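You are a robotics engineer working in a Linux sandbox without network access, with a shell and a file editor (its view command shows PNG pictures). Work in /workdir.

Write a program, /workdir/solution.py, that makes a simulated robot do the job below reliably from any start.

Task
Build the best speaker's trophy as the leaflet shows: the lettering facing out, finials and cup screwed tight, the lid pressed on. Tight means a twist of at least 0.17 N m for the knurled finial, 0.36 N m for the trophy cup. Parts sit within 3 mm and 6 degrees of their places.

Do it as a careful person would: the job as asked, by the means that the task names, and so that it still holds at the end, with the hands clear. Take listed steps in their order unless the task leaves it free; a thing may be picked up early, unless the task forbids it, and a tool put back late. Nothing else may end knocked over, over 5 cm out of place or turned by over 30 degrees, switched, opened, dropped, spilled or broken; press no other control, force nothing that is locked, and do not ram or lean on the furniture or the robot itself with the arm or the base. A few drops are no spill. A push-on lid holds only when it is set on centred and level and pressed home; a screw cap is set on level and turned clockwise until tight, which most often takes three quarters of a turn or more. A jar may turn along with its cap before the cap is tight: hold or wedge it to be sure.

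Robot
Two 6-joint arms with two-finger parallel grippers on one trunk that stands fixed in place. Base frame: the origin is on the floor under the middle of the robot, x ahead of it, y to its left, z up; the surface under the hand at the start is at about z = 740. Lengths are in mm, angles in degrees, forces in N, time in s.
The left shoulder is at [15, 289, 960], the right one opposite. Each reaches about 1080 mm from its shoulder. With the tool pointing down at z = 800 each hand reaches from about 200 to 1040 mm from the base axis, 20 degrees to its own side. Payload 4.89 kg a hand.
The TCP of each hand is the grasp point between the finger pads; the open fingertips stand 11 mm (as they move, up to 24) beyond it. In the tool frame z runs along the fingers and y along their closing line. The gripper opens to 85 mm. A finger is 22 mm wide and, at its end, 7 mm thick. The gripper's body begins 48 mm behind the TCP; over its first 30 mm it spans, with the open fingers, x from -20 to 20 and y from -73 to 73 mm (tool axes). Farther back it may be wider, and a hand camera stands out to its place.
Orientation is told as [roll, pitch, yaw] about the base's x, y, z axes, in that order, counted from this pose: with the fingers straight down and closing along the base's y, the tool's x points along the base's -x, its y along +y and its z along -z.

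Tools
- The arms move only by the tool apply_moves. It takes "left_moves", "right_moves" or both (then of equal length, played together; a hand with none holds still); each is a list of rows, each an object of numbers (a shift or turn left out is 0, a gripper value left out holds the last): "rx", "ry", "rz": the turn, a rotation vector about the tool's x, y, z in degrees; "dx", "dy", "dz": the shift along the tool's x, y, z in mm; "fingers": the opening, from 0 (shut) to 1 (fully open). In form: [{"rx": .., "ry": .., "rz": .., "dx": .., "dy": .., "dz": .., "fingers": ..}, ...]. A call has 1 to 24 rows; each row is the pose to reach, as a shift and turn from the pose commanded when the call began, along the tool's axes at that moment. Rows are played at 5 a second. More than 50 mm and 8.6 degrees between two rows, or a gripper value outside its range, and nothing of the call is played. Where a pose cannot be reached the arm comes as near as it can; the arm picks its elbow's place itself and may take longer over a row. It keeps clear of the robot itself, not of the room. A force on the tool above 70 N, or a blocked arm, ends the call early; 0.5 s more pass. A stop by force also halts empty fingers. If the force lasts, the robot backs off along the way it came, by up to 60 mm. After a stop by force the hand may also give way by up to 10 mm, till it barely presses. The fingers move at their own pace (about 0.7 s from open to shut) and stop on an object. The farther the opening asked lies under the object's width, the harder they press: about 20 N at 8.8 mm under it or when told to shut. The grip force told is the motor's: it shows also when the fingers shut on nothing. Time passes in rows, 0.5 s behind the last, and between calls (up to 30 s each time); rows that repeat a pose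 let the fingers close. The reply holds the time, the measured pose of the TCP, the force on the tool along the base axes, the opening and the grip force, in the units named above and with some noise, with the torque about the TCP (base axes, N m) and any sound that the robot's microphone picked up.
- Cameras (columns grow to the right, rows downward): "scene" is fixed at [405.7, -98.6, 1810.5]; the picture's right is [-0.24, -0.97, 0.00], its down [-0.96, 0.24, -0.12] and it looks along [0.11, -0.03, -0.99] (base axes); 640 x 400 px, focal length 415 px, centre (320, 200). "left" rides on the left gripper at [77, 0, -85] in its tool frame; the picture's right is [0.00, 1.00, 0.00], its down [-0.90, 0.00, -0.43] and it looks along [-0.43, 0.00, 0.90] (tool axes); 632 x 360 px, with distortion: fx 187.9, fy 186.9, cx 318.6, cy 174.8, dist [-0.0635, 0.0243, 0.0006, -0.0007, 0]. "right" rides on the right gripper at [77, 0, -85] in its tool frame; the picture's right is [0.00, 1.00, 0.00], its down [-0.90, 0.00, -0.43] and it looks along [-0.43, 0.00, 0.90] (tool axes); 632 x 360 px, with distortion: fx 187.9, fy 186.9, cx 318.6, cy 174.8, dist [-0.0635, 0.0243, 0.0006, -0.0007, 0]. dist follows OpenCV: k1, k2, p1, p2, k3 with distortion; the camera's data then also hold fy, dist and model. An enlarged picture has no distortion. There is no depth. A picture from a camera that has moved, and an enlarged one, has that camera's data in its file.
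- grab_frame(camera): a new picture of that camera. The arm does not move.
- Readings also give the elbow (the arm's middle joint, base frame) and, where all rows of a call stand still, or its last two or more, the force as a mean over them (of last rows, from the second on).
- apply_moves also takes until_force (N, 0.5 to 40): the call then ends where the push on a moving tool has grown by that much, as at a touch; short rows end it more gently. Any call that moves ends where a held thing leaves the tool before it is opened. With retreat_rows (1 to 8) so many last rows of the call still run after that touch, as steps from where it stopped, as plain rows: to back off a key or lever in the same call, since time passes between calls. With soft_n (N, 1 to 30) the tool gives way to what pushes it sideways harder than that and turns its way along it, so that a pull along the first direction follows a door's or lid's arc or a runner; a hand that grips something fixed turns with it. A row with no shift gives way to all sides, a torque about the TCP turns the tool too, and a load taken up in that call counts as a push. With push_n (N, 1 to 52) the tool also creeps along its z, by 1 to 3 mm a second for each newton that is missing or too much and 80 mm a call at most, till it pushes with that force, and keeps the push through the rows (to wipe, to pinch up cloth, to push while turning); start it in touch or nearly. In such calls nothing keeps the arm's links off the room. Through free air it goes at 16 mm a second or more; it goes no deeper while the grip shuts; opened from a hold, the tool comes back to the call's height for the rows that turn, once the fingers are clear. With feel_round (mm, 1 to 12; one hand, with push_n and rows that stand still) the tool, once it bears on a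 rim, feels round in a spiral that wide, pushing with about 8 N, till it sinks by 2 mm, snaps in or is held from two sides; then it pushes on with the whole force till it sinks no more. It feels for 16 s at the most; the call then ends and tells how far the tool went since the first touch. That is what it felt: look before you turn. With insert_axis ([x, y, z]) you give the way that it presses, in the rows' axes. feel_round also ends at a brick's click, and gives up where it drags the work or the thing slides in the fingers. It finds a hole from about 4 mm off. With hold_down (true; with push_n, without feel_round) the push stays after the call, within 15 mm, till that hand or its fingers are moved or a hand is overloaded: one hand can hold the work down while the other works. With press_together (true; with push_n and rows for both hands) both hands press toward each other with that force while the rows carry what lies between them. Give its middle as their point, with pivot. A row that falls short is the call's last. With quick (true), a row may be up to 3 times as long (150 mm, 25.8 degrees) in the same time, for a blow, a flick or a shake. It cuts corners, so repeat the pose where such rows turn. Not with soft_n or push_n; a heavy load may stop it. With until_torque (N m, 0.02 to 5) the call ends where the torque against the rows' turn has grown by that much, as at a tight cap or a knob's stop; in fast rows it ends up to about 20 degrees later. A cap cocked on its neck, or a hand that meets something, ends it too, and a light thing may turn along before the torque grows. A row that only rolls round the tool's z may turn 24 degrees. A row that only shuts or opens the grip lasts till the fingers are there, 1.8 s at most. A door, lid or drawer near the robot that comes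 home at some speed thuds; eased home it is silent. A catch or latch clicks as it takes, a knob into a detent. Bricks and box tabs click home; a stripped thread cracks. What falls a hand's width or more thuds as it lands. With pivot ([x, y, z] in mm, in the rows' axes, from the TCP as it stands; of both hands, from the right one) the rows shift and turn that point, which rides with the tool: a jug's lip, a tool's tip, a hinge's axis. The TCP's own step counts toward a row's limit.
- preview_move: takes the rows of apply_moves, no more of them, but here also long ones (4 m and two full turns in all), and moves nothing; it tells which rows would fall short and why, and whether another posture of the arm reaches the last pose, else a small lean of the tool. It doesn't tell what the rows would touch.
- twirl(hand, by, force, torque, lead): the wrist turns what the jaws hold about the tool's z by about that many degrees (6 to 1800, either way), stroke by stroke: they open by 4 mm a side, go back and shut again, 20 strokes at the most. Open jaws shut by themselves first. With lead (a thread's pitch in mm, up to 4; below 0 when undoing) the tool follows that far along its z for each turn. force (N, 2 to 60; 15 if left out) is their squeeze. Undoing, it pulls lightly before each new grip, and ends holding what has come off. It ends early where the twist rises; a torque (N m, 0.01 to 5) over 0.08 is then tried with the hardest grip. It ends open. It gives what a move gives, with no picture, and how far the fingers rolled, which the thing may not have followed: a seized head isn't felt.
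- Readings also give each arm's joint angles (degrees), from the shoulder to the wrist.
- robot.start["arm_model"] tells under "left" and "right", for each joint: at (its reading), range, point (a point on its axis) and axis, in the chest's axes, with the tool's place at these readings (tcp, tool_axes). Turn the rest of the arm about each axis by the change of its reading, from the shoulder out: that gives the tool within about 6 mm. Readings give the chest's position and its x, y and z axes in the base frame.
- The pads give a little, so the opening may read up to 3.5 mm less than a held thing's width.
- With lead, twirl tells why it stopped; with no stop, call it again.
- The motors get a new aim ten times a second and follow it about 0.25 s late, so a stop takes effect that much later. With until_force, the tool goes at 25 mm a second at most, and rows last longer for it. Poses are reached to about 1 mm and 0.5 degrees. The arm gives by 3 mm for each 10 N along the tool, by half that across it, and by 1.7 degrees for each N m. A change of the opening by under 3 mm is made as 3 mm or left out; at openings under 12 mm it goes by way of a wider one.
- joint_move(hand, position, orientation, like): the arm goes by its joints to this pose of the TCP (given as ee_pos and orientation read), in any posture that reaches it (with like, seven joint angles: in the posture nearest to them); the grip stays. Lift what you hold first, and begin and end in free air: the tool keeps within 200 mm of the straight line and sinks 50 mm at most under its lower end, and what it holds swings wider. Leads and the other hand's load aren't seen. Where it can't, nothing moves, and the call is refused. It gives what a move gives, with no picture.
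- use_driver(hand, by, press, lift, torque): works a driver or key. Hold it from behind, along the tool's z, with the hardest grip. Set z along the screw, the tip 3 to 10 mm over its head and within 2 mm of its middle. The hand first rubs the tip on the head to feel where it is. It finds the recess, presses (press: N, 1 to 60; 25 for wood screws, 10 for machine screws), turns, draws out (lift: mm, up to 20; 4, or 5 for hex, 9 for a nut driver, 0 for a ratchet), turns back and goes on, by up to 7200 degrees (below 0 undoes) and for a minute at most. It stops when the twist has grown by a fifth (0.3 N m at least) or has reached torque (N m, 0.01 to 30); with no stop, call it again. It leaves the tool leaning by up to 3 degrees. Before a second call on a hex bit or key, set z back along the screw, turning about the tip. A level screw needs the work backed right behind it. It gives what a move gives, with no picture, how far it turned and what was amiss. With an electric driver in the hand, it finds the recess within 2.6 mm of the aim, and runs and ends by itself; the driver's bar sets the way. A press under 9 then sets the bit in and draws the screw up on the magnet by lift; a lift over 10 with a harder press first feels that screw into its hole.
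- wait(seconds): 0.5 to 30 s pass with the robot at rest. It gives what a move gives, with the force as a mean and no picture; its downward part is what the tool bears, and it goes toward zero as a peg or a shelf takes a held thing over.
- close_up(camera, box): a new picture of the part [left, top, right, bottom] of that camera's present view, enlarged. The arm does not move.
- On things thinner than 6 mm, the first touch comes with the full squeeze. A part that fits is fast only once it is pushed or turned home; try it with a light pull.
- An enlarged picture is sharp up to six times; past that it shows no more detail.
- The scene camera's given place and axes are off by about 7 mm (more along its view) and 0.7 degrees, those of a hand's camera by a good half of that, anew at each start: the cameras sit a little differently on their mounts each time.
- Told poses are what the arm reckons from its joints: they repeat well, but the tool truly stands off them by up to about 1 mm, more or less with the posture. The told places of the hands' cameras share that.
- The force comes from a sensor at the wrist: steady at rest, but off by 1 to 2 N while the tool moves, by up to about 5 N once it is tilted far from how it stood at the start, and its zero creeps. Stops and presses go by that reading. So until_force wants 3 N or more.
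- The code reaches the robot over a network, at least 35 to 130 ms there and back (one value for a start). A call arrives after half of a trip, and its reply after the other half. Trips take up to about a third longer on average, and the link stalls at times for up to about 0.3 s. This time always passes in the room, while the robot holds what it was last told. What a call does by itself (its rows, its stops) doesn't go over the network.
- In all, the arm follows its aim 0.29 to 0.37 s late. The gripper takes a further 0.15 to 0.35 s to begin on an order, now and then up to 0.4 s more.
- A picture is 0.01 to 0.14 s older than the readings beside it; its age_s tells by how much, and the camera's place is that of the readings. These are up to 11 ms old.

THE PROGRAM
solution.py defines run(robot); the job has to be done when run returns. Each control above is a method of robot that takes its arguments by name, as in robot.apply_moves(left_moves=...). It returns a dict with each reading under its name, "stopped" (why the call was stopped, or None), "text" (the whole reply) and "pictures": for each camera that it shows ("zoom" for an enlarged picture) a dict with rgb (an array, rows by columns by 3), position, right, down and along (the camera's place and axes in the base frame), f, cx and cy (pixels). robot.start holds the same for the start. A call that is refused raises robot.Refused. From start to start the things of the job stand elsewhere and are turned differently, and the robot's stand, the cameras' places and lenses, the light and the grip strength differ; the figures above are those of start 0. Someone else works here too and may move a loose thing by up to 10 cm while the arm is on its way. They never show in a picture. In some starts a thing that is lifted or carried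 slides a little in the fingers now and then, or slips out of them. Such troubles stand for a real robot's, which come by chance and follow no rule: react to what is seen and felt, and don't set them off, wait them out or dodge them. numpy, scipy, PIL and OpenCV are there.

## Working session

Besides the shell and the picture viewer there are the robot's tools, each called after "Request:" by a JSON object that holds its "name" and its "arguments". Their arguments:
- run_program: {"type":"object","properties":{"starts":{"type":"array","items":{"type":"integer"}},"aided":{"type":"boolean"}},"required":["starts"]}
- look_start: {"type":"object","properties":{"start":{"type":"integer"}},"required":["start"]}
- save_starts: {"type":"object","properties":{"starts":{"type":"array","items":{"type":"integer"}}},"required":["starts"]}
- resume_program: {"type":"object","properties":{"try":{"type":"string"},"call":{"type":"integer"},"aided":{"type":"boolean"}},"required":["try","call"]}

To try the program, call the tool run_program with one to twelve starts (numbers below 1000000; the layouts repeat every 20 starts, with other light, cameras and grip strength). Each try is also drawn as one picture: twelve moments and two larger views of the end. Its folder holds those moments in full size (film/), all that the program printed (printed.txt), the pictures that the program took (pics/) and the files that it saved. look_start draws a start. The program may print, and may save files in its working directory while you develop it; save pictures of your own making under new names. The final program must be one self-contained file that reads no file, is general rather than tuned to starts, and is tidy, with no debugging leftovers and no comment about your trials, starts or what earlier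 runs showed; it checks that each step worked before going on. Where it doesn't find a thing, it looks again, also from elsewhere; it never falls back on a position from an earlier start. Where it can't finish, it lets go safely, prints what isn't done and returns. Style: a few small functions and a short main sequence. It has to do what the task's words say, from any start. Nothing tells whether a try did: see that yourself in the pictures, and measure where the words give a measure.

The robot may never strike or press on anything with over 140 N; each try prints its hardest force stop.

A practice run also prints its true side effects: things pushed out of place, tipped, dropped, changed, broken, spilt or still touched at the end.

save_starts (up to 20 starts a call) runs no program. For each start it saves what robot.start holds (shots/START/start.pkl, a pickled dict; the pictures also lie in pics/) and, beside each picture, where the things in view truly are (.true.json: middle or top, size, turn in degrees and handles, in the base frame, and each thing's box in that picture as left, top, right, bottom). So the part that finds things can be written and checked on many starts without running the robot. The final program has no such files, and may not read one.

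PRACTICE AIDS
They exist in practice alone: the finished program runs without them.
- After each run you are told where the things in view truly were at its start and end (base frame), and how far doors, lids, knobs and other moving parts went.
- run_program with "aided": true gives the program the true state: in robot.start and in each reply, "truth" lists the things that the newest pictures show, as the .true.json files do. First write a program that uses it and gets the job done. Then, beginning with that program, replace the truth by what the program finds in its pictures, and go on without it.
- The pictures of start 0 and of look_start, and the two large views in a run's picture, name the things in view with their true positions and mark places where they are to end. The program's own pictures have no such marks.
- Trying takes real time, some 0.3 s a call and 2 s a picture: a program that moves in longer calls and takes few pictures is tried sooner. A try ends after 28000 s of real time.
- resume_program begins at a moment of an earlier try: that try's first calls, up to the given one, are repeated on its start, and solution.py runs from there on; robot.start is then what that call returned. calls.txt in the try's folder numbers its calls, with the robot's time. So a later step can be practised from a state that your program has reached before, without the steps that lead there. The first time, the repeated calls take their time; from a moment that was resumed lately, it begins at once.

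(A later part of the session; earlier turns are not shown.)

View /workdir/tmp/scenes0.png

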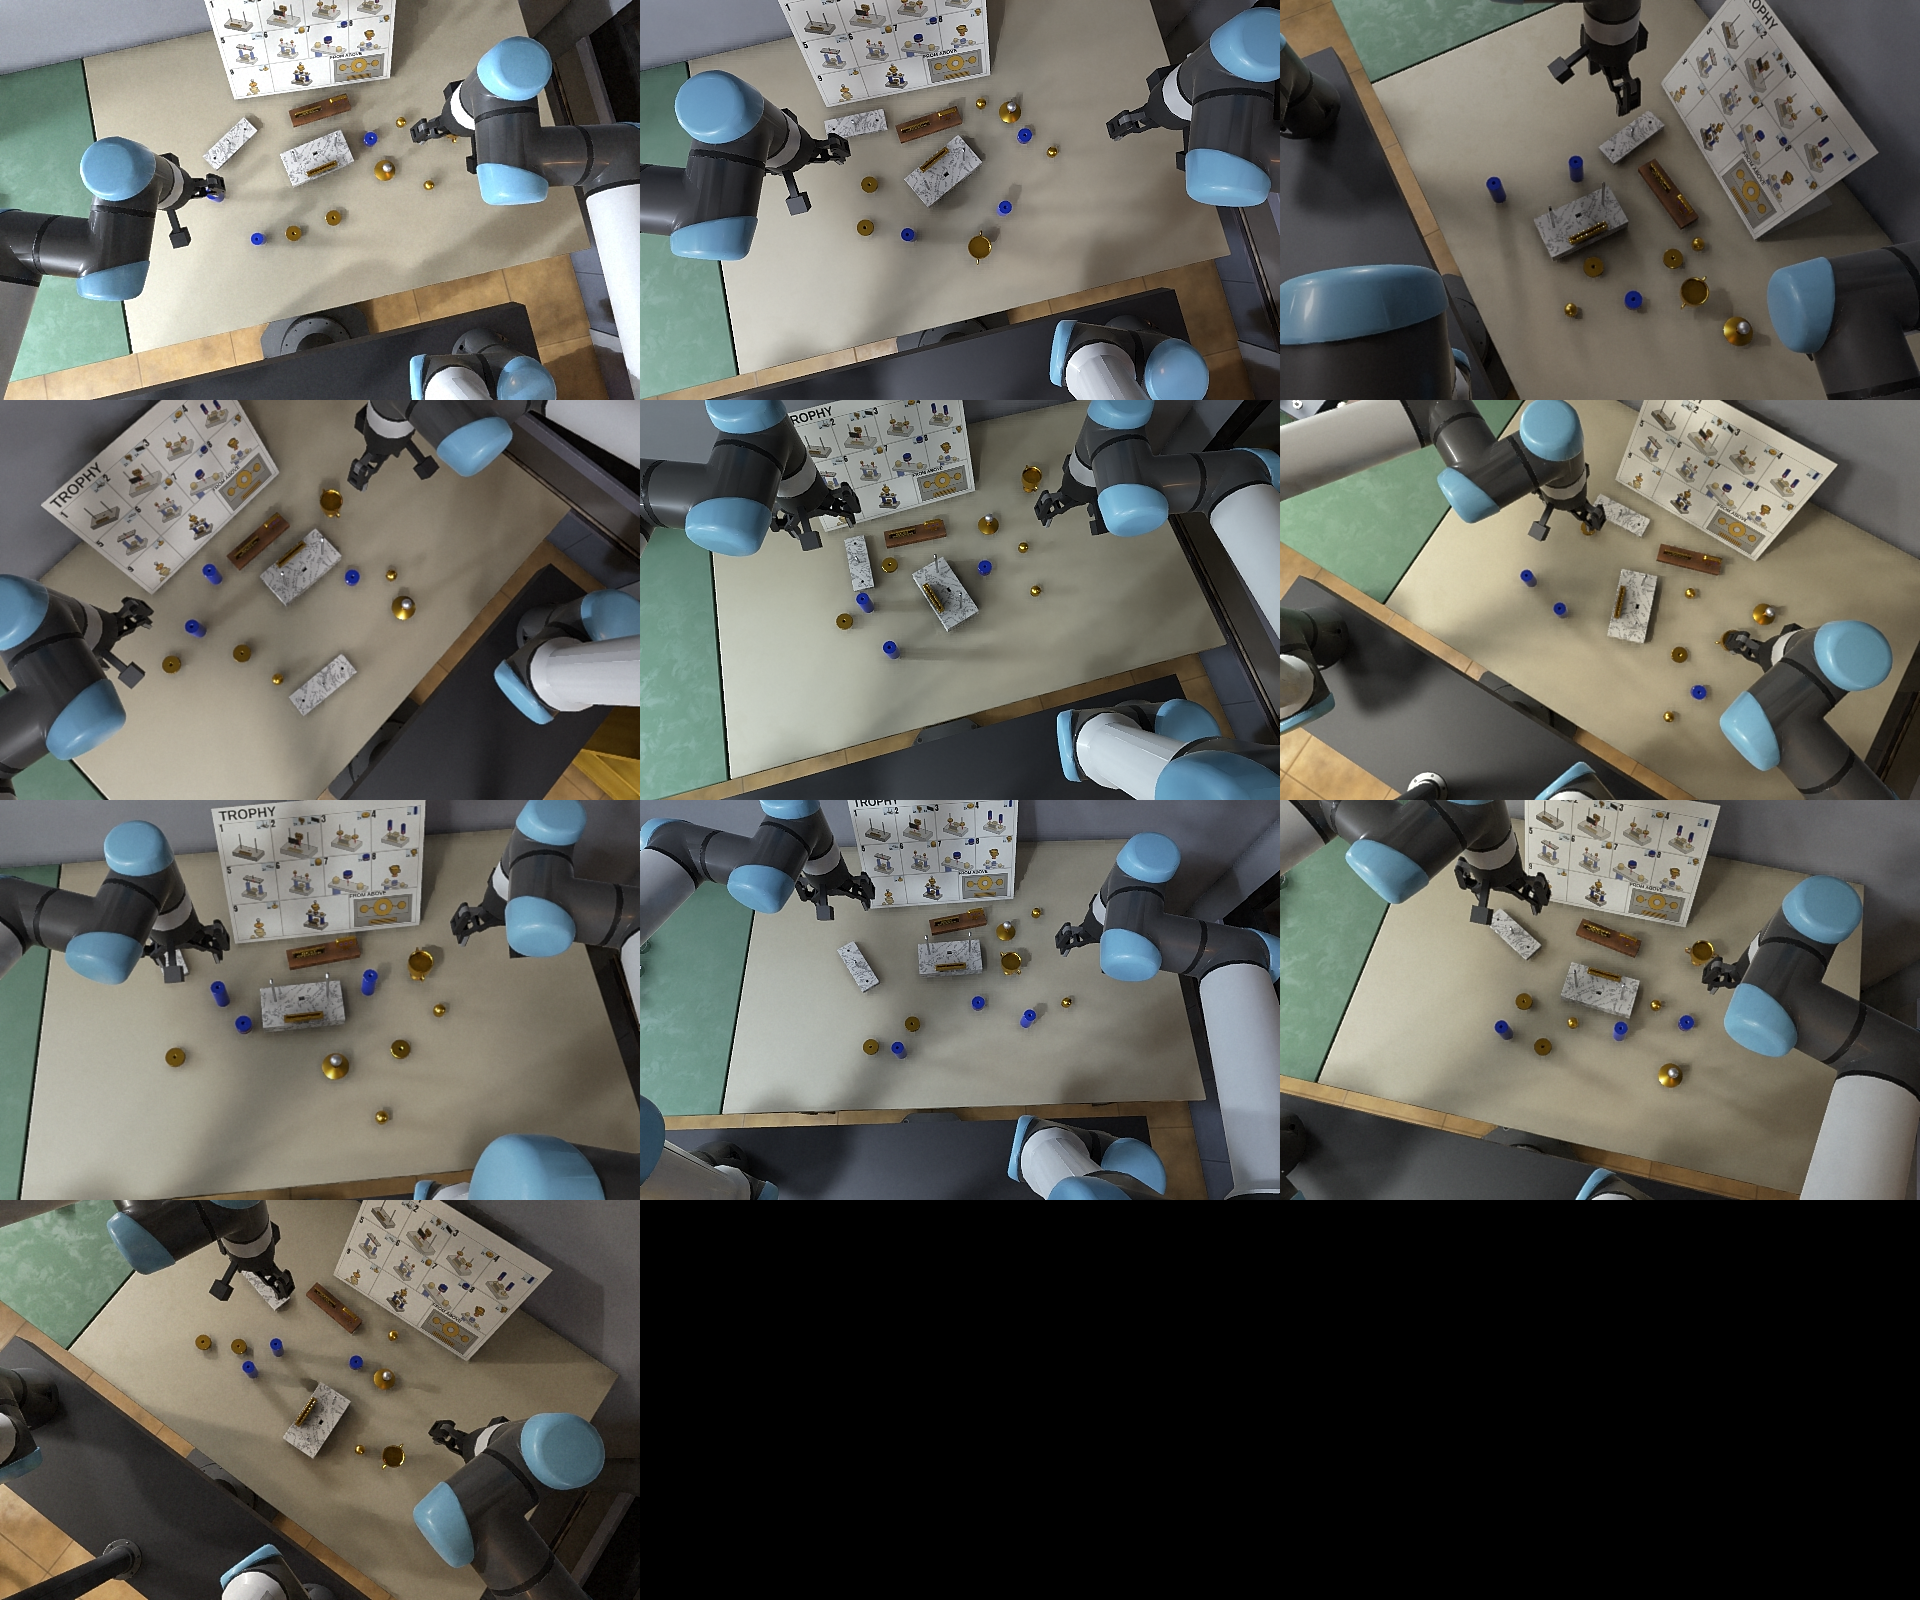

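```bash
cd /workdir; cat > solution.py <<'E'
import numpy as np
def run(robot):
    print(robot.start.get('truth'))
    print([m for m in dir(robot) if not m.startswith('_')])
    for box in ([215,0,325,70],[320,0,430,70],[215,50,325,120],[320,50,430,120],[215,85,325,155],[320,85,430,155],[250,160,360,240],[280,130,380,190],[390,140,450,190],[310,240,420,300]):
        r=robot.close_up(camera='scene',box=box)
    print(r)
E
sed -n 150,400p all.txt | grep -E "^[0-9]|base|holder|shelf|leaflet|plate|bubble"
```

```text
     trophy base (558.0, -92.0, 806.0) [170.0, 90.0, 132.0] -89.0 0 [740.0, 872.0]
7 [599.6, 106.9, 1023.7] [481.9, -395.4, 1016.9] [-0.0, 0.0, 960.0] [ 129.5 -133.9 1735.5] 391.9 187.9 (360, 632, 3)
     engraved plate (705.0, -102.0, 761.0) [70.0, 4.0, 34.0] -79.0 0 [744.0, 778.0]
     leaflet (873.0, -85.0, 873.0) [420.0, 193.0, 265.0] -87.0 0 [740.0, 1005.0]
     marble shelf (582.0, 146.0, 762.0) [150.0, 52.0, 45.0] -149.0 0 [740.0, 785.0]
     plate holder (711.0, -133.0, 748.0) [160.0, 44.0, 16.0] -79.0 0 [740.0, 756.0]
     speech bubble (720.0, -183.0, 771.0) [44.0, 8.0, 54.0] -79.0 0 [744.0, 798.0]
     trophy base (594.0, -109.0, 806.0) [170.0, 90.0, 132.0] -87.0 0 [740.0, 872.0]
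8 [560.4, -3.5, 1084.4] [495.5, -415.9, 1058.1] [0.1, 0.0, 960.1] [ 217.6 -227.3 1746.1] 441.6 187.9 (360, 632, 3)
     engraved plate (698.0, -126.0, 761.0) [70.0, 4.0, 34.0] -100.0 0 [744.0, 778.0]
     leaflet (861.0, -130.0, 873.0) [420.0, 193.0, 265.0] -90.0 0 [740.0, 1005.0]
     marble shelf (651.0, 78.0, 762.0) [150.0, 52.0, 45.0] -121.0 0 [740.0, 785.0]
     plate holder (692.0, -157.0, 748.0) [160.0, 44.0, 16.0] -100.0 0 [740.0, 756.0]
     speech bubble (683.0, -206.0, 771.0) [44.0, 8.0, 54.0] -100.0 0 [744.0, 798.0]
     trophy base (551.0, -167.0, 806.0) [170.0, 90.0, 132.0] 86.0 0 [740.0, 872.0]
9 [557.6, 53.8, 1056.2] [501.0, -418.3, 1083.7] [0.0, 0.0, 959.9] [ 346.8 -218.7 1758.8] 406.2 187.9 (360, 632, 3)
     engraved plate (704.0, 3.0, 761.0) [70.0, 4.0, 34.0] -96.0 0 [744.0, 778.0]
     marble shelf (646.0, 159.0, 762.0) [150.0, 52.0, 45.0] 77.0 0 [740.0, 785.0]
     plate holder (701.0, -29.0, 748.0) [160.0, 44.0, 16.0] -96.0 0 [740.0, 756.0]
     speech bubble (696.0, -79.0, 771.0) [44.0, 8.0, 54.0] -96.0 0 [744.0, 798.0]
     trophy base (434.0, -168.0, 806.0) [170.0, 90.0, 132.0] -178.0 0 [740.0, 872.0]
10 [544.5, 132.3, 1046.1] [685.9, -426.5, 990.9] [-0.0, -0.1, 960.0] [ 156.8   13.3 1701.6] 447.6 187.9 (360, 632, 3)
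     engraved plate (651.0, -187.0, 761.0) [70.0, 4.0, 34.0] -99.0 0 [744.0, 778.0]
     leaflet (867.0, -134.0, 873.0) [420.0, 193.0, 265.0] -94.0 0 [740.0, 1005.0]
     marble shelf (659.0, 52.0, 762.0) [150.0, 52.0, 45.0] 180.0 0 [740.0, 785.0]
     plate holder (645.0, -219.0, 748.0) [160.0, 44.0, 16.0] -99.0 0 [740.0, 756.0]
     speech bubble (637.0, -268.0, 771.0) [44.0, 8.0, 54.0] -99.0 0 [744.0, 798.0]
     trophy base (404.0, -107.0, 806.0) [170.0, 90.0, 132.0] -69.0 0 [740.0, 872.0]
11 [538.7, 155.7, 1035.8] [610.4, -420.6, 1011.3] [0.2, 0.1, 960.0] [ 172.1 -194.5 1666.5] 448.4 187.9 (360, 632, 3)
     engraved plate (688.0, -61.0, 761.0) [70.0, 4.0, 34.0] -85.0 0 [744.0, 778.0]
     leaflet (839.0, -136.0, 873.0) [420.0, 193.0, 265.0] -90.0 0 [740.0, 1005.0]
     marble shelf (375.0, 29.0, 762.0) [150.0, 52.0, 45.0] -108.0 0 [740.0, 785.0]
     plate holder (691.0, -93.0, 748.0) [160.0, 44.0, 16.0] -85.0 0 [740.0, 756.0]
     speech bubble (695.0, -143.0, 771.0) [44.0, 8.0, 54.0] -85.0 0 [744.0, 798.0]
     trophy base (593.0, -142.0, 806.0) [170.0, 90.0, 132.0] -91.0 0 [740.0, 872.0]
12 [624.6, 161.7, 1051.0] [507.3, -371.4, 1022.0] [-0.1, 0.1, 960.0] [ 225.3   19.9 1789.3] 412.0 187.9 (360, 632, 3)
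     engraved plate (663.0, -63.0, 761.0) [70.0, 4.0, 34.0] -116.0 0 [744.0, 778.0]
     leaflet (849.0, -213.0, 873.0) [420.0, 193.0, 265.0] -86.0 0 [740.0, 1005.0]
     marble shelf (645.0, 190.0, 762.0) [150.0, 52.0, 45.0] 86.0 0 [740.0, 785.0]
     plate holder (649.0, -91.0, 748.0) [160.0, 44.0, 16.0] -116.0 0 [740.0, 756.0]
     speech bubble (627.0, -136.0, 771.0) [44.0, 8.0, 54.0] -116.0 0 [744.0, 798.0]
     trophy base (526.0, -86.0, 806.0) [170.0, 90.0, 132.0] -89.0 0 [740.0, 872.0]
13 [642.4, 70.8, 1012.7] [600.1, -428.0, 1067.0] [0.1, -0.1, 960.1] [ 308.   -54.8 1757. ] 438.1 187.9 (360, 632, 3)
     engraved plate (697.0, -82.0, 761.0) [70.0, 4.0, 34.0] -86.0 0 [744.0, 778.0]
     leaflet (871.0, -110.0, 873.0) [420.0, 193.0, 265.0] -93.0 0 [740.0, 1005.0]
     marble shelf (702.0, 97.0, 762.0) [150.0, 52.0, 45.0] -106.0 0 [740.0, 785.0]
     plate holder (699.0, -113.0, 748.0) [160.0, 44.0, 16.0] -86.0 0 [740.0, 756.0]
     speech bubble (703.0, -163.0, 771.0) [44.0, 8.0, 54.0] -86.0 0 [744.0, 798.0]
     trophy base (562.0, -127.0, 806.0) [170.0, 90.0, 132.0] 90.0 0 [740.0, 872.0]
14 [621.5, 118.4, 1017.3] [637.0, -490.4, 1081.3] [0.1, -0.2, 960.1] [ 202.7 -253.3 1770.7] 407.6 187.9 (360, 632, 3)
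     engraved plate (646.0, -77.0, 761.0) [70.0, 4.0, 34.0] -95.0 0 [744.0, 778.0]
     leaflet (858.0, -24.0, 873.0) [420.0, 193.0, 265.0] -87.0 0 [740.0, 1005.0]
     marble shelf (691.0, 92.0, 762.0) [150.0, 52.0, 45.0] 89.0 0 [740.0, 785.0]
     plate holder (643.0, -109.0, 748.0) [160.0, 44.0, 16.0] -95.0 0 [740.0, 756.0]
     speech bubble (638.0, -159.0, 771.0) [44.0, 8.0, 54.0] -95.0 0 [744.0, 798.0]
     trophy base (499.0, -75.0, 806.0) [170.0, 90.0, 132.0] -37.0 0 [740.0, 872.0]
15 [557.8, 52.5, 1018.4] [482.5, -403.7, 1052.1] [-0.0, -0.1, 960.0] [ 253.4 -101.9 1790.3] 441.9 187.9 (360, 632, 3)
     engraved plate (711.0, -43.0, 761.0) [70.0, 4.0, 34.0] -81.0 0 [744.0, 778.0]
     leaflet (872.0, -107.0, 873.0) [420.0, 193.0, 265.0] -90.0 0 [740.0, 1005.0]
     marble shelf (697.0, 114.0, 762.0) [150.0, 52.0, 45.0] -97.0 0 [740.0, 785.0]
     plate holder (716.0, -74.0, 748.0) [160.0, 44.0, 16.0] -81.0 0 [740.0, 756.0]
     speech bubble (723.0, -124.0, 771.0) [44.0, 8.0, 54.0] -81.0 0 [744.0, 798.0]
     trophy base (567.0, -93.0, 806.0) [170.0, 90.0, 132.0] -93.0 0 [740.0, 872.0]
16 [623.9, 144.2, 1063.2] [530.2, -386.3, 1036.7] [-0.0, 0.1, 960.2] [ 268.4  -54.4 1774.1] 448.2 187.9 (360, 632, 3)
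     engraved plate (689.0, -32.0, 761.0) [70.0, 4.0, 34.0] -92.0 0 [744.0, 778.0]
     leaflet (845.0, -164.0, 873.0) [420.0, 193.0, 265.0] -95.0 0 [740.0, 1005.0]
     marble shelf (744.0, 128.0, 762.0) [150.0, 52.0, 45.0] 166.0 0 [740.0, 785.0]
     plate holder (688.0, -64.0, 748.0) [160.0, 44.0, 16.0] -92.0 0 [740.0, 756.0]
     speech bubble (686.0, -114.0, 771.0) [44.0, 8.0, 54.0] -92.0 0 [744.0, 798.0]
     trophy base (593.0, -85.0, 806.0) [170.0, 90.0, 132.0] -91.0 0 [740.0, 872.0]
17 [547.0, 120.3, 1019.5] [600.7, -479.9, 1035.2] [0.0, 0.2, 960.0] [ 270.6   -4.6 1794.6] 449.0 187.9 (360, 632, 3)
     engraved plate (698.0, -53.0, 761.0) [70.0, 4.0, 34.0] -84.0 0 [744.0, 778.0]
     leaflet (881.0, -196.0, 873.0) [420.0, 193.0, 265.0] -88.0 0 [740.0, 1005.0]
     marble shelf (802.0, 123.0, 762.0) [150.0, 52.0, 45.0] -178.0 0 [740.0, 785.0]
     plate holder (701.0, -85.0, 748.0) [160.0, 44.0, 16.0] -84.0 0 [740.0, 756.0]
     speech bubble (707.0, -135.0, 771.0) [44.0, 8.0, 54.0] -84.0 0 [744.0, 798.0]
     trophy base (599.0, -141.0, 806.0) [170.0, 90.0, 132.0] -97.0 0 [740.0, 872.0]
18 [546.9, 123.1, 1038.3] [604.9, -387.9, 1024.1] [-0.1, 0.1, 960.1] [ 350.5 -100.6 1799.8] 393.0 187.9 (360, 632, 3)
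     engraved plate (726.0, -34.0, 761.0) [70.0, 4.0, 34.0] -95.0 0 [744.0, 778.0]
     leaflet (870.0, -95.0, 873.0) [420.0, 193.0, 265.0] -91.0 0 [740.0, 1005.0]
     marble shelf (643.0, 216.0, 762.0) [150.0, 52.0, 45.0] 5.0 0 [740.0, 785.0]
     plate holder (723.0, -66.0, 748.0) [160.0, 44.0, 16.0] -95.0 0 [740.0, 756.0]
     speech bubble (719.0, -116.0, 771.0) [44.0, 8.0, 54.0] -95.0 0 [744.0, 798.0]
     trophy base (547.0, -118.0, 806.0) [170.0, 90.0, 132.0] 119.0 0 [740.0, 872.0]
19 [557.2, 58.3, 1066.9] [519.9, -449.6, 1031.2] [-0.2, 0.0, 960.0] [ 224.5 -925.3 1070. ] 549.5 187.9 (360, 632, 3)
     engraved plate (688.0, -132.0, 761.0) [70.0, 4.0, 34.0] -91.0 0 [744.0, 778.0]
     leaflet (852.0, -79.0, 873.0) [420.0, 193.0, 265.0] -85.0 0 [740.0, 1005.0]
     marble shelf (643.0, 222.0, 762.0) [150.0, 52.0, 45.0] -79.0 0 [740.0, 785.0]
     plate holder (687.0, -164.0, 748.0) [160.0, 44.0, 16.0] -91.0 0 [740.0, 756.0]
     speech bubble (686.0, -214.0, 771.0) [44.0, 8.0, 54.0] -91.0 0 [744.0, 798.0]
     trophy base (447.0, -74.0, 806.0) [170.0, 90.0, 132.0] 62.0 0 [740.0, 872.0]
```

Request:
{"name": "run_program", "arguments": {"starts": [6], "aided": true}}

```text
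start 6: the program ran to its end; ended at 1 s after 10 calls; force stops 0; side effects: none; picture: runs/002_start6/film.png
truly, at the start (base frame, mm): trophy base middle [558.0, -92.0, 806.0], turned -89.0 degrees; engraved plate middle [679.0, -116.0, 761.0], turned -84.0 degrees; speech bubble middle [688.0, -197.0, 771.0], turned -84.0 degrees; column foot middle [446.0, -285.0, 745.0], turned 122.0 degrees; trophy column middle [590.0, -237.0, 774.0], turned 125.0 degrees; column foot middle [472.0, 177.0, 745.0], turned -123.0 degrees; trophy column middle [593.0, 78.0, 774.0], turned 179.0 degrees; marble shelf middle [725.0, 199.0, 762.0], turned -161.0 degrees; short riser middle [528.0, 34.0, 751.0], turned 3.0 degrees; knurled finial middle [309.0, -227.0, 753.0], turned 125.0 degrees; knurled finial middle [523.0, -379.0, 753.0], turned -108.0 degrees; trophy cup middle [617.0, -348.0, 769.0], turned -179.0 degrees; trophy lid middle [422.0, -149.0, 769.0], turned 104.0 degrees; plate holder middle [682.0, -147.0, 748.0], turned -84.0 degrees; leaflet middle [829.0, -161.0, 873.0], turned -89.0 degrees
truly, at the end (base frame, mm): trophy base middle [558.0, -92.0, 806.0], turned -89.0 degrees; engraved plate middle [679.0, -116.0, 761.0], turned -84.0 degrees; speech bubble middle [688.0, -197.0, 771.0], turned -84.0 degrees; column foot middle [446.0, -285.0, 745.0], turned 122.0 degrees; trophy column middle [590.0, -237.0, 774.0], turned 125.0 degrees; column foot middle [472.0, 177.0, 745.0], turned -123.0 degrees; trophy column middle [593.0, 78.0, 774.0], turned 179.0 degrees; marble shelf middle [725.0, 199.0, 762.0], turned -161.0 degrees; short riser middle [528.0, 34.0, 751.0], turned 3.0 degrees; knurled finial middle [309.0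, -227.0, 753.0], turned 125.0 degrees; knurled finial middle [523.0, -379.0, 753.0], turned -108.0 degrees; trophy cup middle [617.0, -348.0, 769.0], turned -179.0 degrees; trophy lid middle [422.0, -149.0, 769.0], turned 104.0 degrees; plate holder middle [682.0, -147.0, 748.0], turned -84.0 degrees; leaflet middle [829.0, -161.0, 873.0], turned -89.0 degrees
aw': 179.0, 'tilt': 0, 'foot_top_z': [740.0, 808.0]}, {'name': 'marble shelf', 'centre': [725.0, 199.0, 762.0], 'size': [150.0, 52.0, 45.0], 'yaw': -161.0, 'tilt': 0, 'foot_top_z': [740.0, 785.0]}, {'name': 'short riser', 'centre': [528.0, 34.0, 751.0], 'size': [34.0, 34.0, 22.0], 'yaw': 3.0, 'tilt': 0, 'foot_top_z': [740.0, 762.0]}, {'name': 'knurled finial', 'centre': [309.0, -227.0, 753.0], 'size': [25.0, 25.0, 26.0], 'yaw': 125.0, 'tilt': 0, 'foot_top_z': [740.0, 766.0]}, {'name': 'knurled finial', 'centre': [523.0, -379.0, 753.0], 'size': [25.0, 25.0, 26.0], 'yaw': -108.0, 'tilt': 0, 'foot_top_z': [740.0, 766.0]}, {'name': 'trophy cup', 'centre': [617.0, -348.0, 769.0], 'size': [79.0, 53.0, 58.0], 'yaw': -179.0, 'tilt': 0, 'foot_top_z': [740.0, 798.0]}, {'name': 'trophy lid', 'centre': [422.0, -149.0, 769.0], 'size': [55.0, 55.0, 58.0], 'yaw': 104.0, 'tilt': 0, 'foot_top_z': [740.0, 798.0]}, {'name': 'plate holder', 'centre': [682.0, -147.0, 748.0], 'size': [160.0, 44.0, 16.0], 'yaw': -84.0, 'tilt': 0, 'foot_top_z': [740.0, 756.0]}, {'name': 'leaflet', 'centre': [829.0, -161.0, 873.0], 'size': [420.0, 193.0, 265.0], 'yaw': -89.0, 'tilt': 0, 'foot_top_z': [740.0, 1005.0]}], 'pictures': {'zoom': {'position': array([  93.4,  -97.3, 1824.3]), 'right': array([-0.0913, -0.9958,  0.    ]), 'down': array([-0.9093,  0.0833, -0.4076]), 'along': array([ 0.4059, -0.0372, -0.9131]), 'f': 3197.1, 'cx': 58.2, 'cy': -207.3,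 'age_s': 0.051, 'rgb': array([[[112, 108,  96],
        [ 98,  91,  81],
        [ 94,  88,  77],
        ...,
        [151, 143, 124],
        [151, 145, 126],
        [152, 145, 126]],

       [[102,  97,  84],
        [ 99,  91,  80],
        [ 97,  92,  80],
        ...,
        [152, 144, 125],
        [152, 144, 126],
        [153, 145, 125]],

       [[ 99,  93,  81],
        [ 95,  88,  77],
        [ 93,  88,  74],
        ...,
        [154, 145, 126],
        [154, 145, 126],
        [155, 146, 126]],

       ...,

       [[146, 139, 123],
        [147, 141, 124],
        [149, 142, 125],
        ...,
        [154, 146, 127],
        [154, 146, 127],
        [153, 146, 127]],

       [[146, 137, 121],
        [147, 141, 124],
        [149, 143, 126],
        ...,
        [156, 146, 128],
        [155, 146, 128],
        [152, 144, 124]],

       [[148, 140, 122],
        [150, 141, 124],
        [151, 142, 127],
        ...,
        [154, 145, 126],
        [155, 146, 128],
        [154, 145, 125]]], shape=(400, 640, 3), dtype=uint8)}}}
```

```bash
cd /workdir; ls -R runs/002_start6; cat runs/002_start6/calls.txt; head -c 4000 runs/002_start6/printed.txt; python3 -c "
from PIL import Image
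import glob
fs=sorted(glob.glob('runs/002_start6/pics/*zoom*.png'))
W=Image.new('RGB',(1280,1230))
for j,f in enumerate(fs[:6]): W.paste(Image.open(f),(640*(j%2),410*(j//2)))
W.save('tmp/a.png')
W=Image.new('RGB',(1280,930))
for j,f in enumerate(fs[6:]): W.paste(Image.open(f),(640*(j%2),465*(j//2)))
W.save('tmp/b.png')
"
```

```text
runs/002_start6:
calls.txt
film
film.png
pics
printed.txt
solution.py

runs/002_start6/film:
00_0s.png
01_0s.png
02_0s.png
03_0s.png
04_0s.png
05_0s.png
06_1s.png
07_1s.png
08_1s.png
09_1s.png
10_1s.png
11_1s.png

runs/002_start6/pics:
000_left.json
000_left.png
000_right.json
000_right.png
000_scene.json
000_scene.png
001_zoom.json
001_zoom.png
002_zoom.json
002_zoom.png
003_zoom.json
003_zoom.png
004_zoom.json
004_zoom.png
005_zoom.json
005_zoom.png
006_zoom.json
006_zoom.png
007_zoom.json
007_zoom.png
008_zoom.json
008_zoom.png
009_zoom.json
009_zoom.png
010_zoom.json
010_zoom.png
1 0.1 s close_up
2 0.2 s close_up
3 0.3 s close_up
4 0.3 s close_up
5 0.4 s close_up
6 0.5 s close_up
7 0.6 s close_up
8 0.7 s close_up
9 0.8 s close_up
10 0.9 s close_up
[{'name': 'trophy base', 'centre': [558.0, -92.0, 806.0], 'size': [170.0, 90.0, 132.0], 'yaw': -89.0, 'tilt': 0, 'foot_top_z': [740.0, 872.0]}, {'name': 'engraved plate', 'centre': [679.0, -116.0, 761.0], 'size': [70.0, 4.0, 34.0], 'yaw': -84.0, 'tilt': 0, 'foot_top_z': [744.0, 778.0]}, {'name': 'speech bubble', 'centre': [688.0, -197.0, 771.0], 'size': [44.0, 8.0, 54.0], 'yaw': -84.0, 'tilt': 0, 'foot_top_z': [744.0, 798.0]}, {'name': 'column foot', 'centre': [446.0, -285.0, 745.0], 'size': [40.0, 40.0, 10.0], 'yaw': 122.0, 'tilt': 0, 'foot_top_z': [740.0, 750.0]}, {'name': 'trophy column', 'centre': [590.0, -237.0, 774.0], 'size': [30.0, 30.0, 68.0], 'yaw': 125.0, 'tilt': 0, 'foot_top_z': [740.0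, 808.0]}, {'name': 'column foot', 'centre': [472.0, 177.0, 745.0], 'size': [40.0, 40.0, 10.0], 'yaw': -123.0, 'tilt': 0, 'foot_top_z': [740.0, 750.0]}, {'name': 'trophy column', 'centre': [593.0, 78.0, 774.0], 'size': [30.0, 30.0, 68.0], 'yaw': 179.0, 'tilt': 0, 'foot_top_z': [740.0, 808.0]}, {'name': 'marble shelf', 'centre': [725.0, 199.0, 762.0], 'size': [150.0, 52.0, 45.0], 'yaw': -161.0, 'tilt': 0, 'foot_top_z': [740.0, 785.0]}, {'name': 'short riser', 'centre': [528.0, 34.0, 751.0], 'size': [34.0, 34.0, 22.0], 'yaw': 3.0, 'tilt': 0, 'foot_top_z': [740.0, 762.0]}, {'name': 'knurled finial', 'centre': [309.0, -227.0, 753.0], 'size': [25.0, 25.0, 26.0], 'yaw': 125.0, 'tilt': 0, 'foot_top_z': [740.0, 766.0]}, {'name': 'knurled finial', 'centre': [523.0, -379.0, 753.0], 'size': [25.0, 25.0, 26.0], 'yaw': -108.0, 'tilt': 0, 'foot_top_z': [740.0, 766.0]}, {'name': 'trophy cup', 'centre': [617.0, -348.0, 769.0], 'size': [79.0, 53.0, 58.0], 'yaw': -179.0, 'tilt': 0, 'foot_top_z': [740.0, 798.0]}, {'name': 'trophy lid', 'centre': [422.0, -149.0, 769.0], 'size': [55.0, 55.0, 58.0], 'yaw': 104.0, 'tilt': 0, 'foot_top_z': [740.0, 798.0]}, {'name': 'plate holder', 'centre': [682.0, -147.0, 748.0], 'size': [160.0, 44.0, 16.0], 'yaw': -84.0, 'tilt': 0, 'foot_top_z': [740.0, 756.0]}, {'name': 'leaflet', 'centre': [829.0, -161.0, 873.0], 'size': [420.0, 193.0, 265.0], 'yaw': -89.0, 'tilt': 0, 'foot_top_z': [740.0, 1005.0]}]
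['Refused', 'start']
{'stopped': None, 'text': '5.82 times; it has an f, cx and cy of its own', '5.82 times; it has an f, cx and cy of its own': '', 'truth': [{'name': 'trophy base', 'centre': [558.0, -92.0, 806.0], 'size': [170.0, 90.0, 132.0], 'yaw': -89.0, 'tilt': 0, 'foot_top_z': [740.0, 872.0]}, {'name': 'engraved plate', 'centre': [679.0, -116.0, 761.0], 'size': [70.0, 4.0, 34.0], 'yaw': -84.0, 'tilt': 0, 'foot_top_z': [744.0, 778.0]}, {'name': 'speech bubble', 'centre': [688.0, -197.0, 771.0], 'size': [44.0, 8.0, 54.0], 'yaw': -84.0, 'tilt': 0, 'foot_top_z': [744.0, 798.0]}, {'name': 'column foot', 'centre': [446.0, -285.0, 745.0], 'size': [40.0, 40.0, 10.0], 'yaw': 122.0, 'tilt': 0, 'foot_top_z': [740.0, 750.0]}, {'name': 'trophy column', 'centre': [590.0, -237.0, 774.0], 'size': [30.0, 30.0, 68.0], 'yaw': 125.0, 'tilt': 0, 'foot_top_z': [740.0, 808.0]}, {'name': 'column foot', 'centre': [472.0, 177.0, 745.0], 'size': [40.0, 40.0, 10.0], 'yaw': -123.0, 'tilt': 0, 'foot_top_z': [740.0, 750.0]}, {'name': 'trophy column', 'centre': [593.0, 78.0, 774.0], 'size': [30.0, 30.0, 68.0], 'yaw': 179.0, 'tilt': 0, 'foot_top_z': [740.0, 808.0]}, {'name': 'marble shelf', 'centre': [725.0, 199.0, 762.0], 'size': [150.0, 52.0, 45.0], 'yaw': -161.0, 'tilt': 0, 'foot_top_z': [740.0, 785.0]}, {'name': 'short riser', 'centre': [528.0, 34.0, 751.0], 'size': [34.0, 34.0, 22.0], 'yaw': 3.0, 'tilt': 0, 'foot_top_z': [740.0, 762.0]}, {'name': 'knurled finial', 'centre': [309.0, -227.0, 753.0], 'size': [25.0, 25.0, 26.0], 'yaw': 125.0, 'tilt': 0, 'foot_top_z': [740.0, 766.0]}, {'name': 'knurled finial', 'centre': [523.0, -379.0, 753.0], 'size': [25.0, 25.0, 26.0], 'yaw': -108.0, 'tilt': 0, 'foot_top_z': [740.0, 766.0]}, {'name': 'trophy cup', 'centre': [617.0, -348.0, 769.0], 'size': [79.0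, 53.0, 58.0], 'yaw': -179.0, 'tilt': 0, 'foot_top_z': 
```

View /workdir/tmp/a.png

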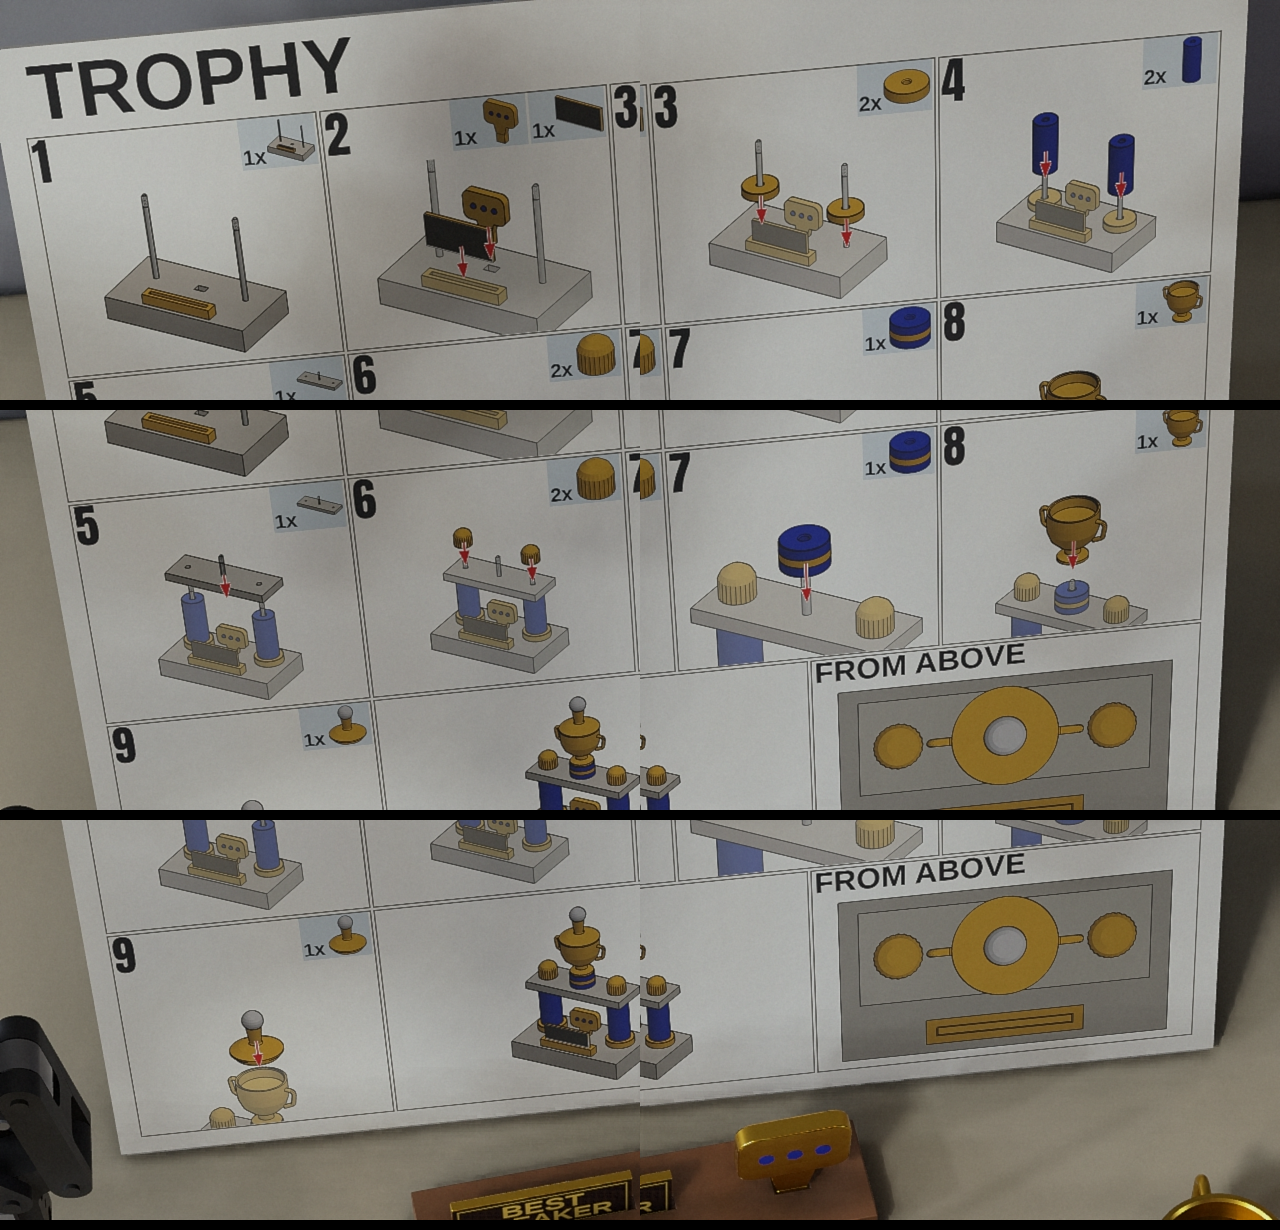

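View /workdir/tmp/b.png

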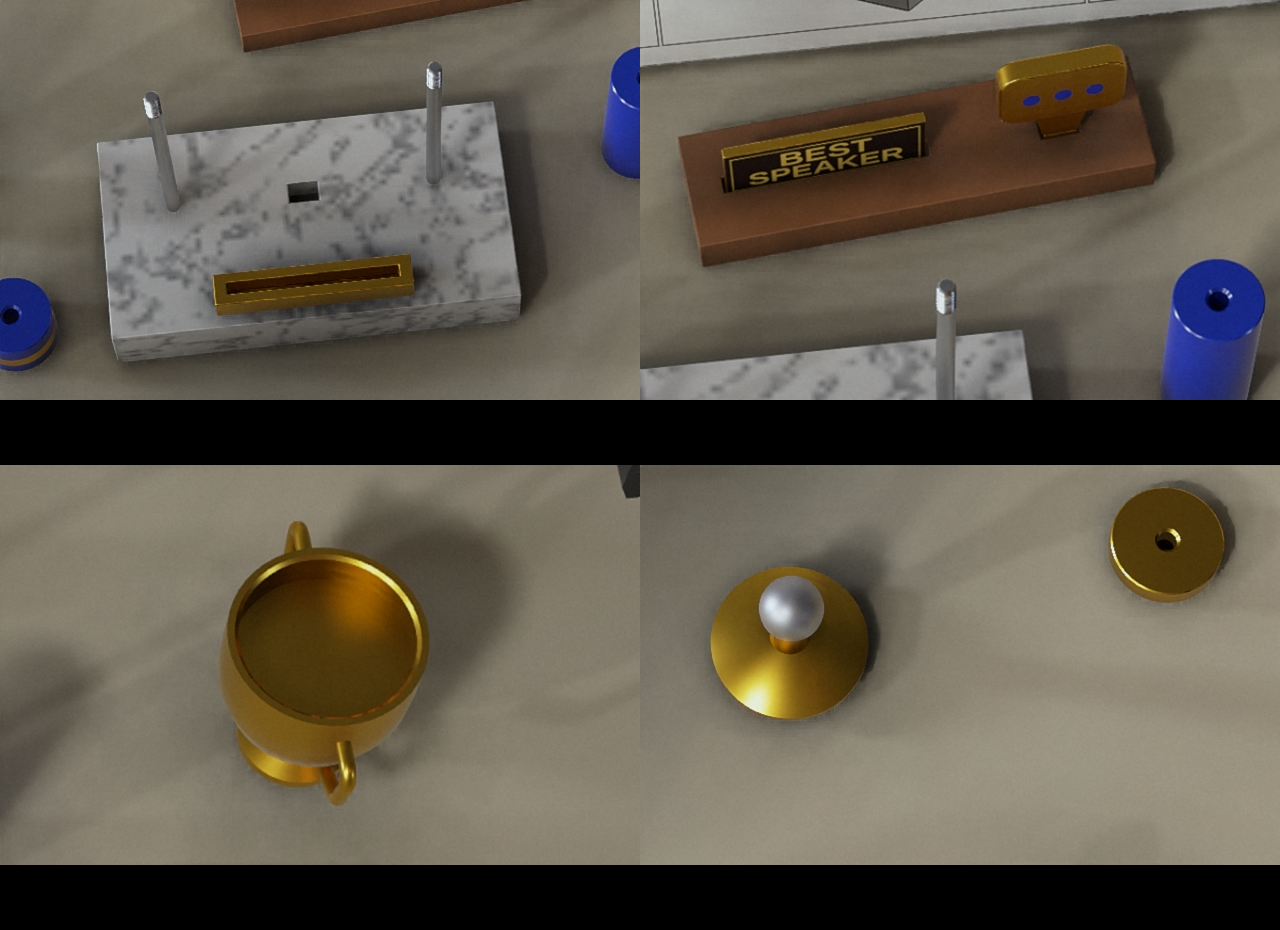

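View /workdir/runs/002_start6/film.png

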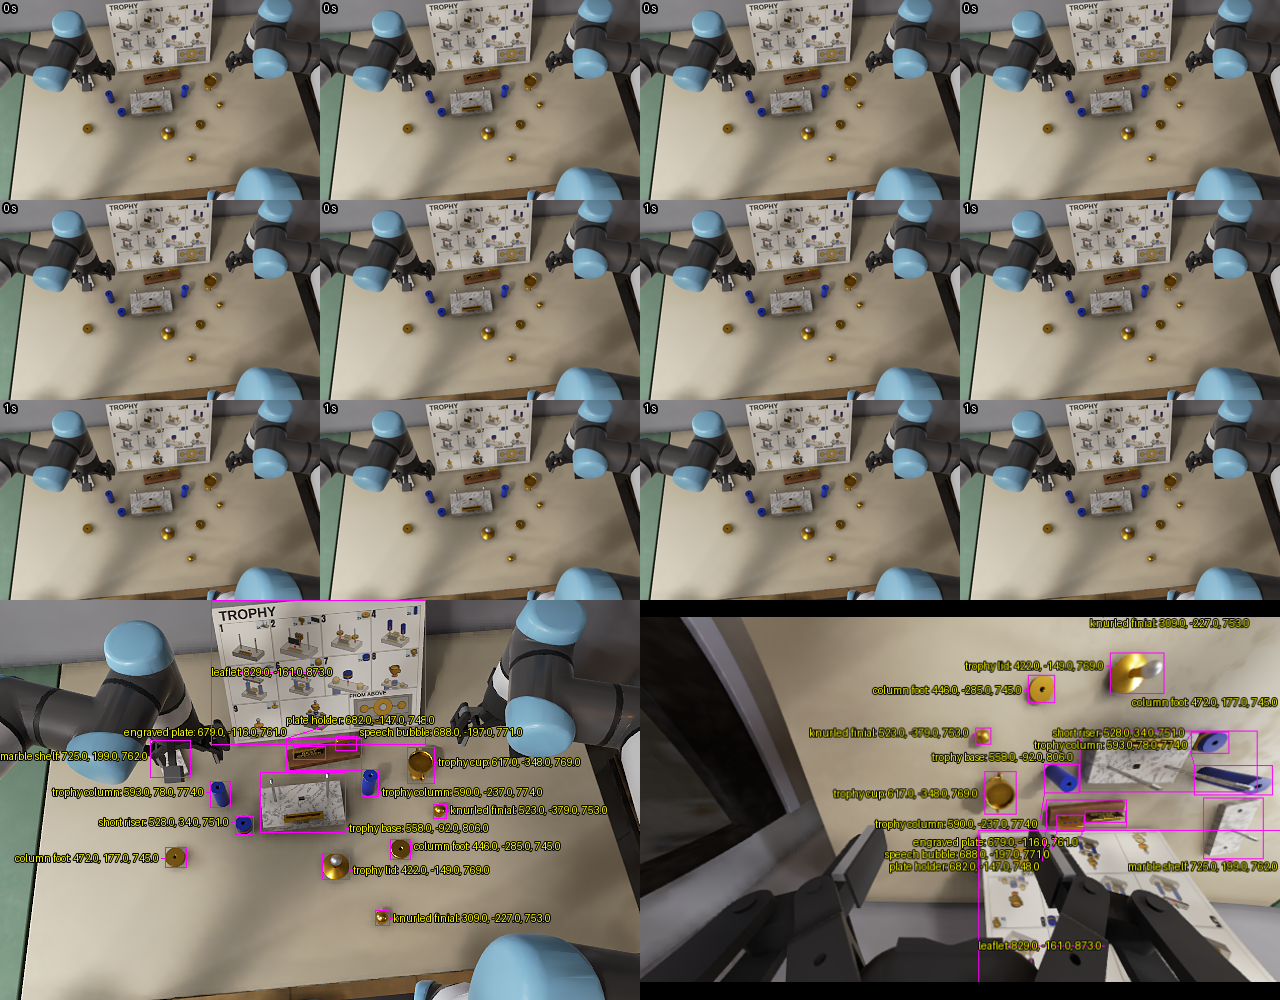

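```bash
cd /workdir; mkdir -p dev; cat > dev/lib0.py <<'E'
import numpy as np, pickle, time
from scipy.spatial.transform import Rotation as Rot
DOWN=np.diag([-1.,1.,-1.])
def rz(a): return Rot.from_euler('z',a,degrees=True).as_matrix()
def tool(yaw,tilt=0):
    return rz(yaw)@Rot.from_euler('y',-tilt,degrees=True).as_matrix()@DOWN
class Arm:
    def __init__(s,robot,side):
        s.robot=robot; s.side=side; s.take(robot.start); s.log=[]
    def take(s,r):
        s.r=r
        s.p=np.array(r[s.side+'_ee_pos'],float)
        s.R=Rot.from_euler('xyz',r[s.side+'_orientation'],degrees=True).as_matrix()@DOWN
        s.f=np.array(r[s.side+'_contact_force']); s.tq=np.array(r[s.side+'_ft_torque']); s.gap=r[s.side+'_finger_gap']; s.q=r[s.side+'_joint angles']
        return r
    def play(s,rows,**k):
        return s.take(s.robot.apply_moves(**{s.side+'_moves':rows},**k))
    def goto(s,p,R=None,step=40,astep=8,fingers=None,**k):
        p=np.array(p,float); R=s.R if R is None else R
        while True:
            d=s.R.T@(p-s.p); w=Rot.from_matrix(s.R.T@R).as_rotvec(degrees=True)
            n=max(1,int(np.ceil(max(np.linalg.norm(d)/step,np.linalg.norm(w)/astep))))
            rows=[]
            for i in range(1,min(n,23)+1):
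                row=dict(zip(['dx','dy','dz','rx','ry','rz'],map(float,np.r_[d,w]*i/n)))
                if fingers is not None: row['fingers']=fingers/85
                rows.append(row)
            if n<=23: rows.append(rows[-1])
            r=s.play(rows,**k)
            if n<=23 or r['stopped']: return r
    def zoom(s,point,size,tag=''):
        cam=s.p+s.R@np.array([77,0,-85.]); A=s.R@np.array([[0,1,0],[-.9025,0,-.4305],[-.4305,0,.9025]]).T
        v=A.T@(np.array(point)-cam); x,y=v[:2]/v[2]; r2=x*x+y*y; k=1-.0635*r2+.0243*r2*r2
        u,w=318.6+187.9*x*k,174.8+186.9*y*k
        hw=max(53,size*187.9/v[2]/2); hh=hw*360/632
        u=np.clip(u,hw,632-hw); w=np.clip(w,hh,360-hh)
        r=s.robot.close_up(camera=s.side,box=[int(u-hw),int(w-hh),int(u+hw),int(w+hh)])
        s.log.append(dict(tag=tag,p=s.p,R=s.R,pic=r['pictures']['zoom'],box=[int(u-hw),int(w-hh),int(u+hw),int(w+hh)]))
        return r
    def frame(s,tag=''):
        r=s.robot.grab_frame(camera=s.side)
        s.log.append(dict(tag=tag,p=s.p,R=s.R,pic=r['pictures'][s.side]))
        return r
    def view(s,point,yaw,tilt,dist):
        R=tool(yaw,tilt); along=R@np.array([-.4305,0,.9025])
        return s.goto(np.array(point)-along*dist-R@np.array([77,0,-85.]),R)
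def show(r,side='right'):
    print(r['t'],r['stopped'],{k[len(side)+1:]:v for k,v in r.items() if k.startswith(side) and 'elbow' not in k}, [l for l in r['text'].split('\n') if not l.startswith(('left','right','chest','t:'))])
def truths(robot):
    T={}
    for t in robot.start['truth']: T.setdefault(t['name'],[]).append(t)
    return T
E
cat dev/lib0.py > solution.py; cat >> solution.py <<'E'
def run(robot):
    T=truths(robot)
    L=Arm(robot,'left'); A=Arm(robot,'right')
    t0=time.time()
    r=L.goto([400,480,1080],tool(0)); show(r,'left'); print(r['text'],list(r.get('pictures',{})),time.time()-t0)
    b=np.array(T['trophy base'][0]['centre']); b[2]=770
    A.goto([A.p[0],A.p[1],1050])
    for yaw,tilt,dist in [(0,0,260),(0,-25.5,260),(90,0,260),(-90,0,260),(0,25,300),(60,20,300),(-60,20,300),(150,-10,260)]:
        show(A.view(b,yaw,tilt,dist)); 
        A.frame('base')
        A.zoom(b+[0,0,20],260,'base')
        for d in ([0,0,0],[12,55,70],[12,-55,70]): A.zoom(b+d,50,'basez')
        print(time.time()-t0)
    pickle.dump(A.log,open('log.pkl','wb'))
E
```

```text
(no output)
```

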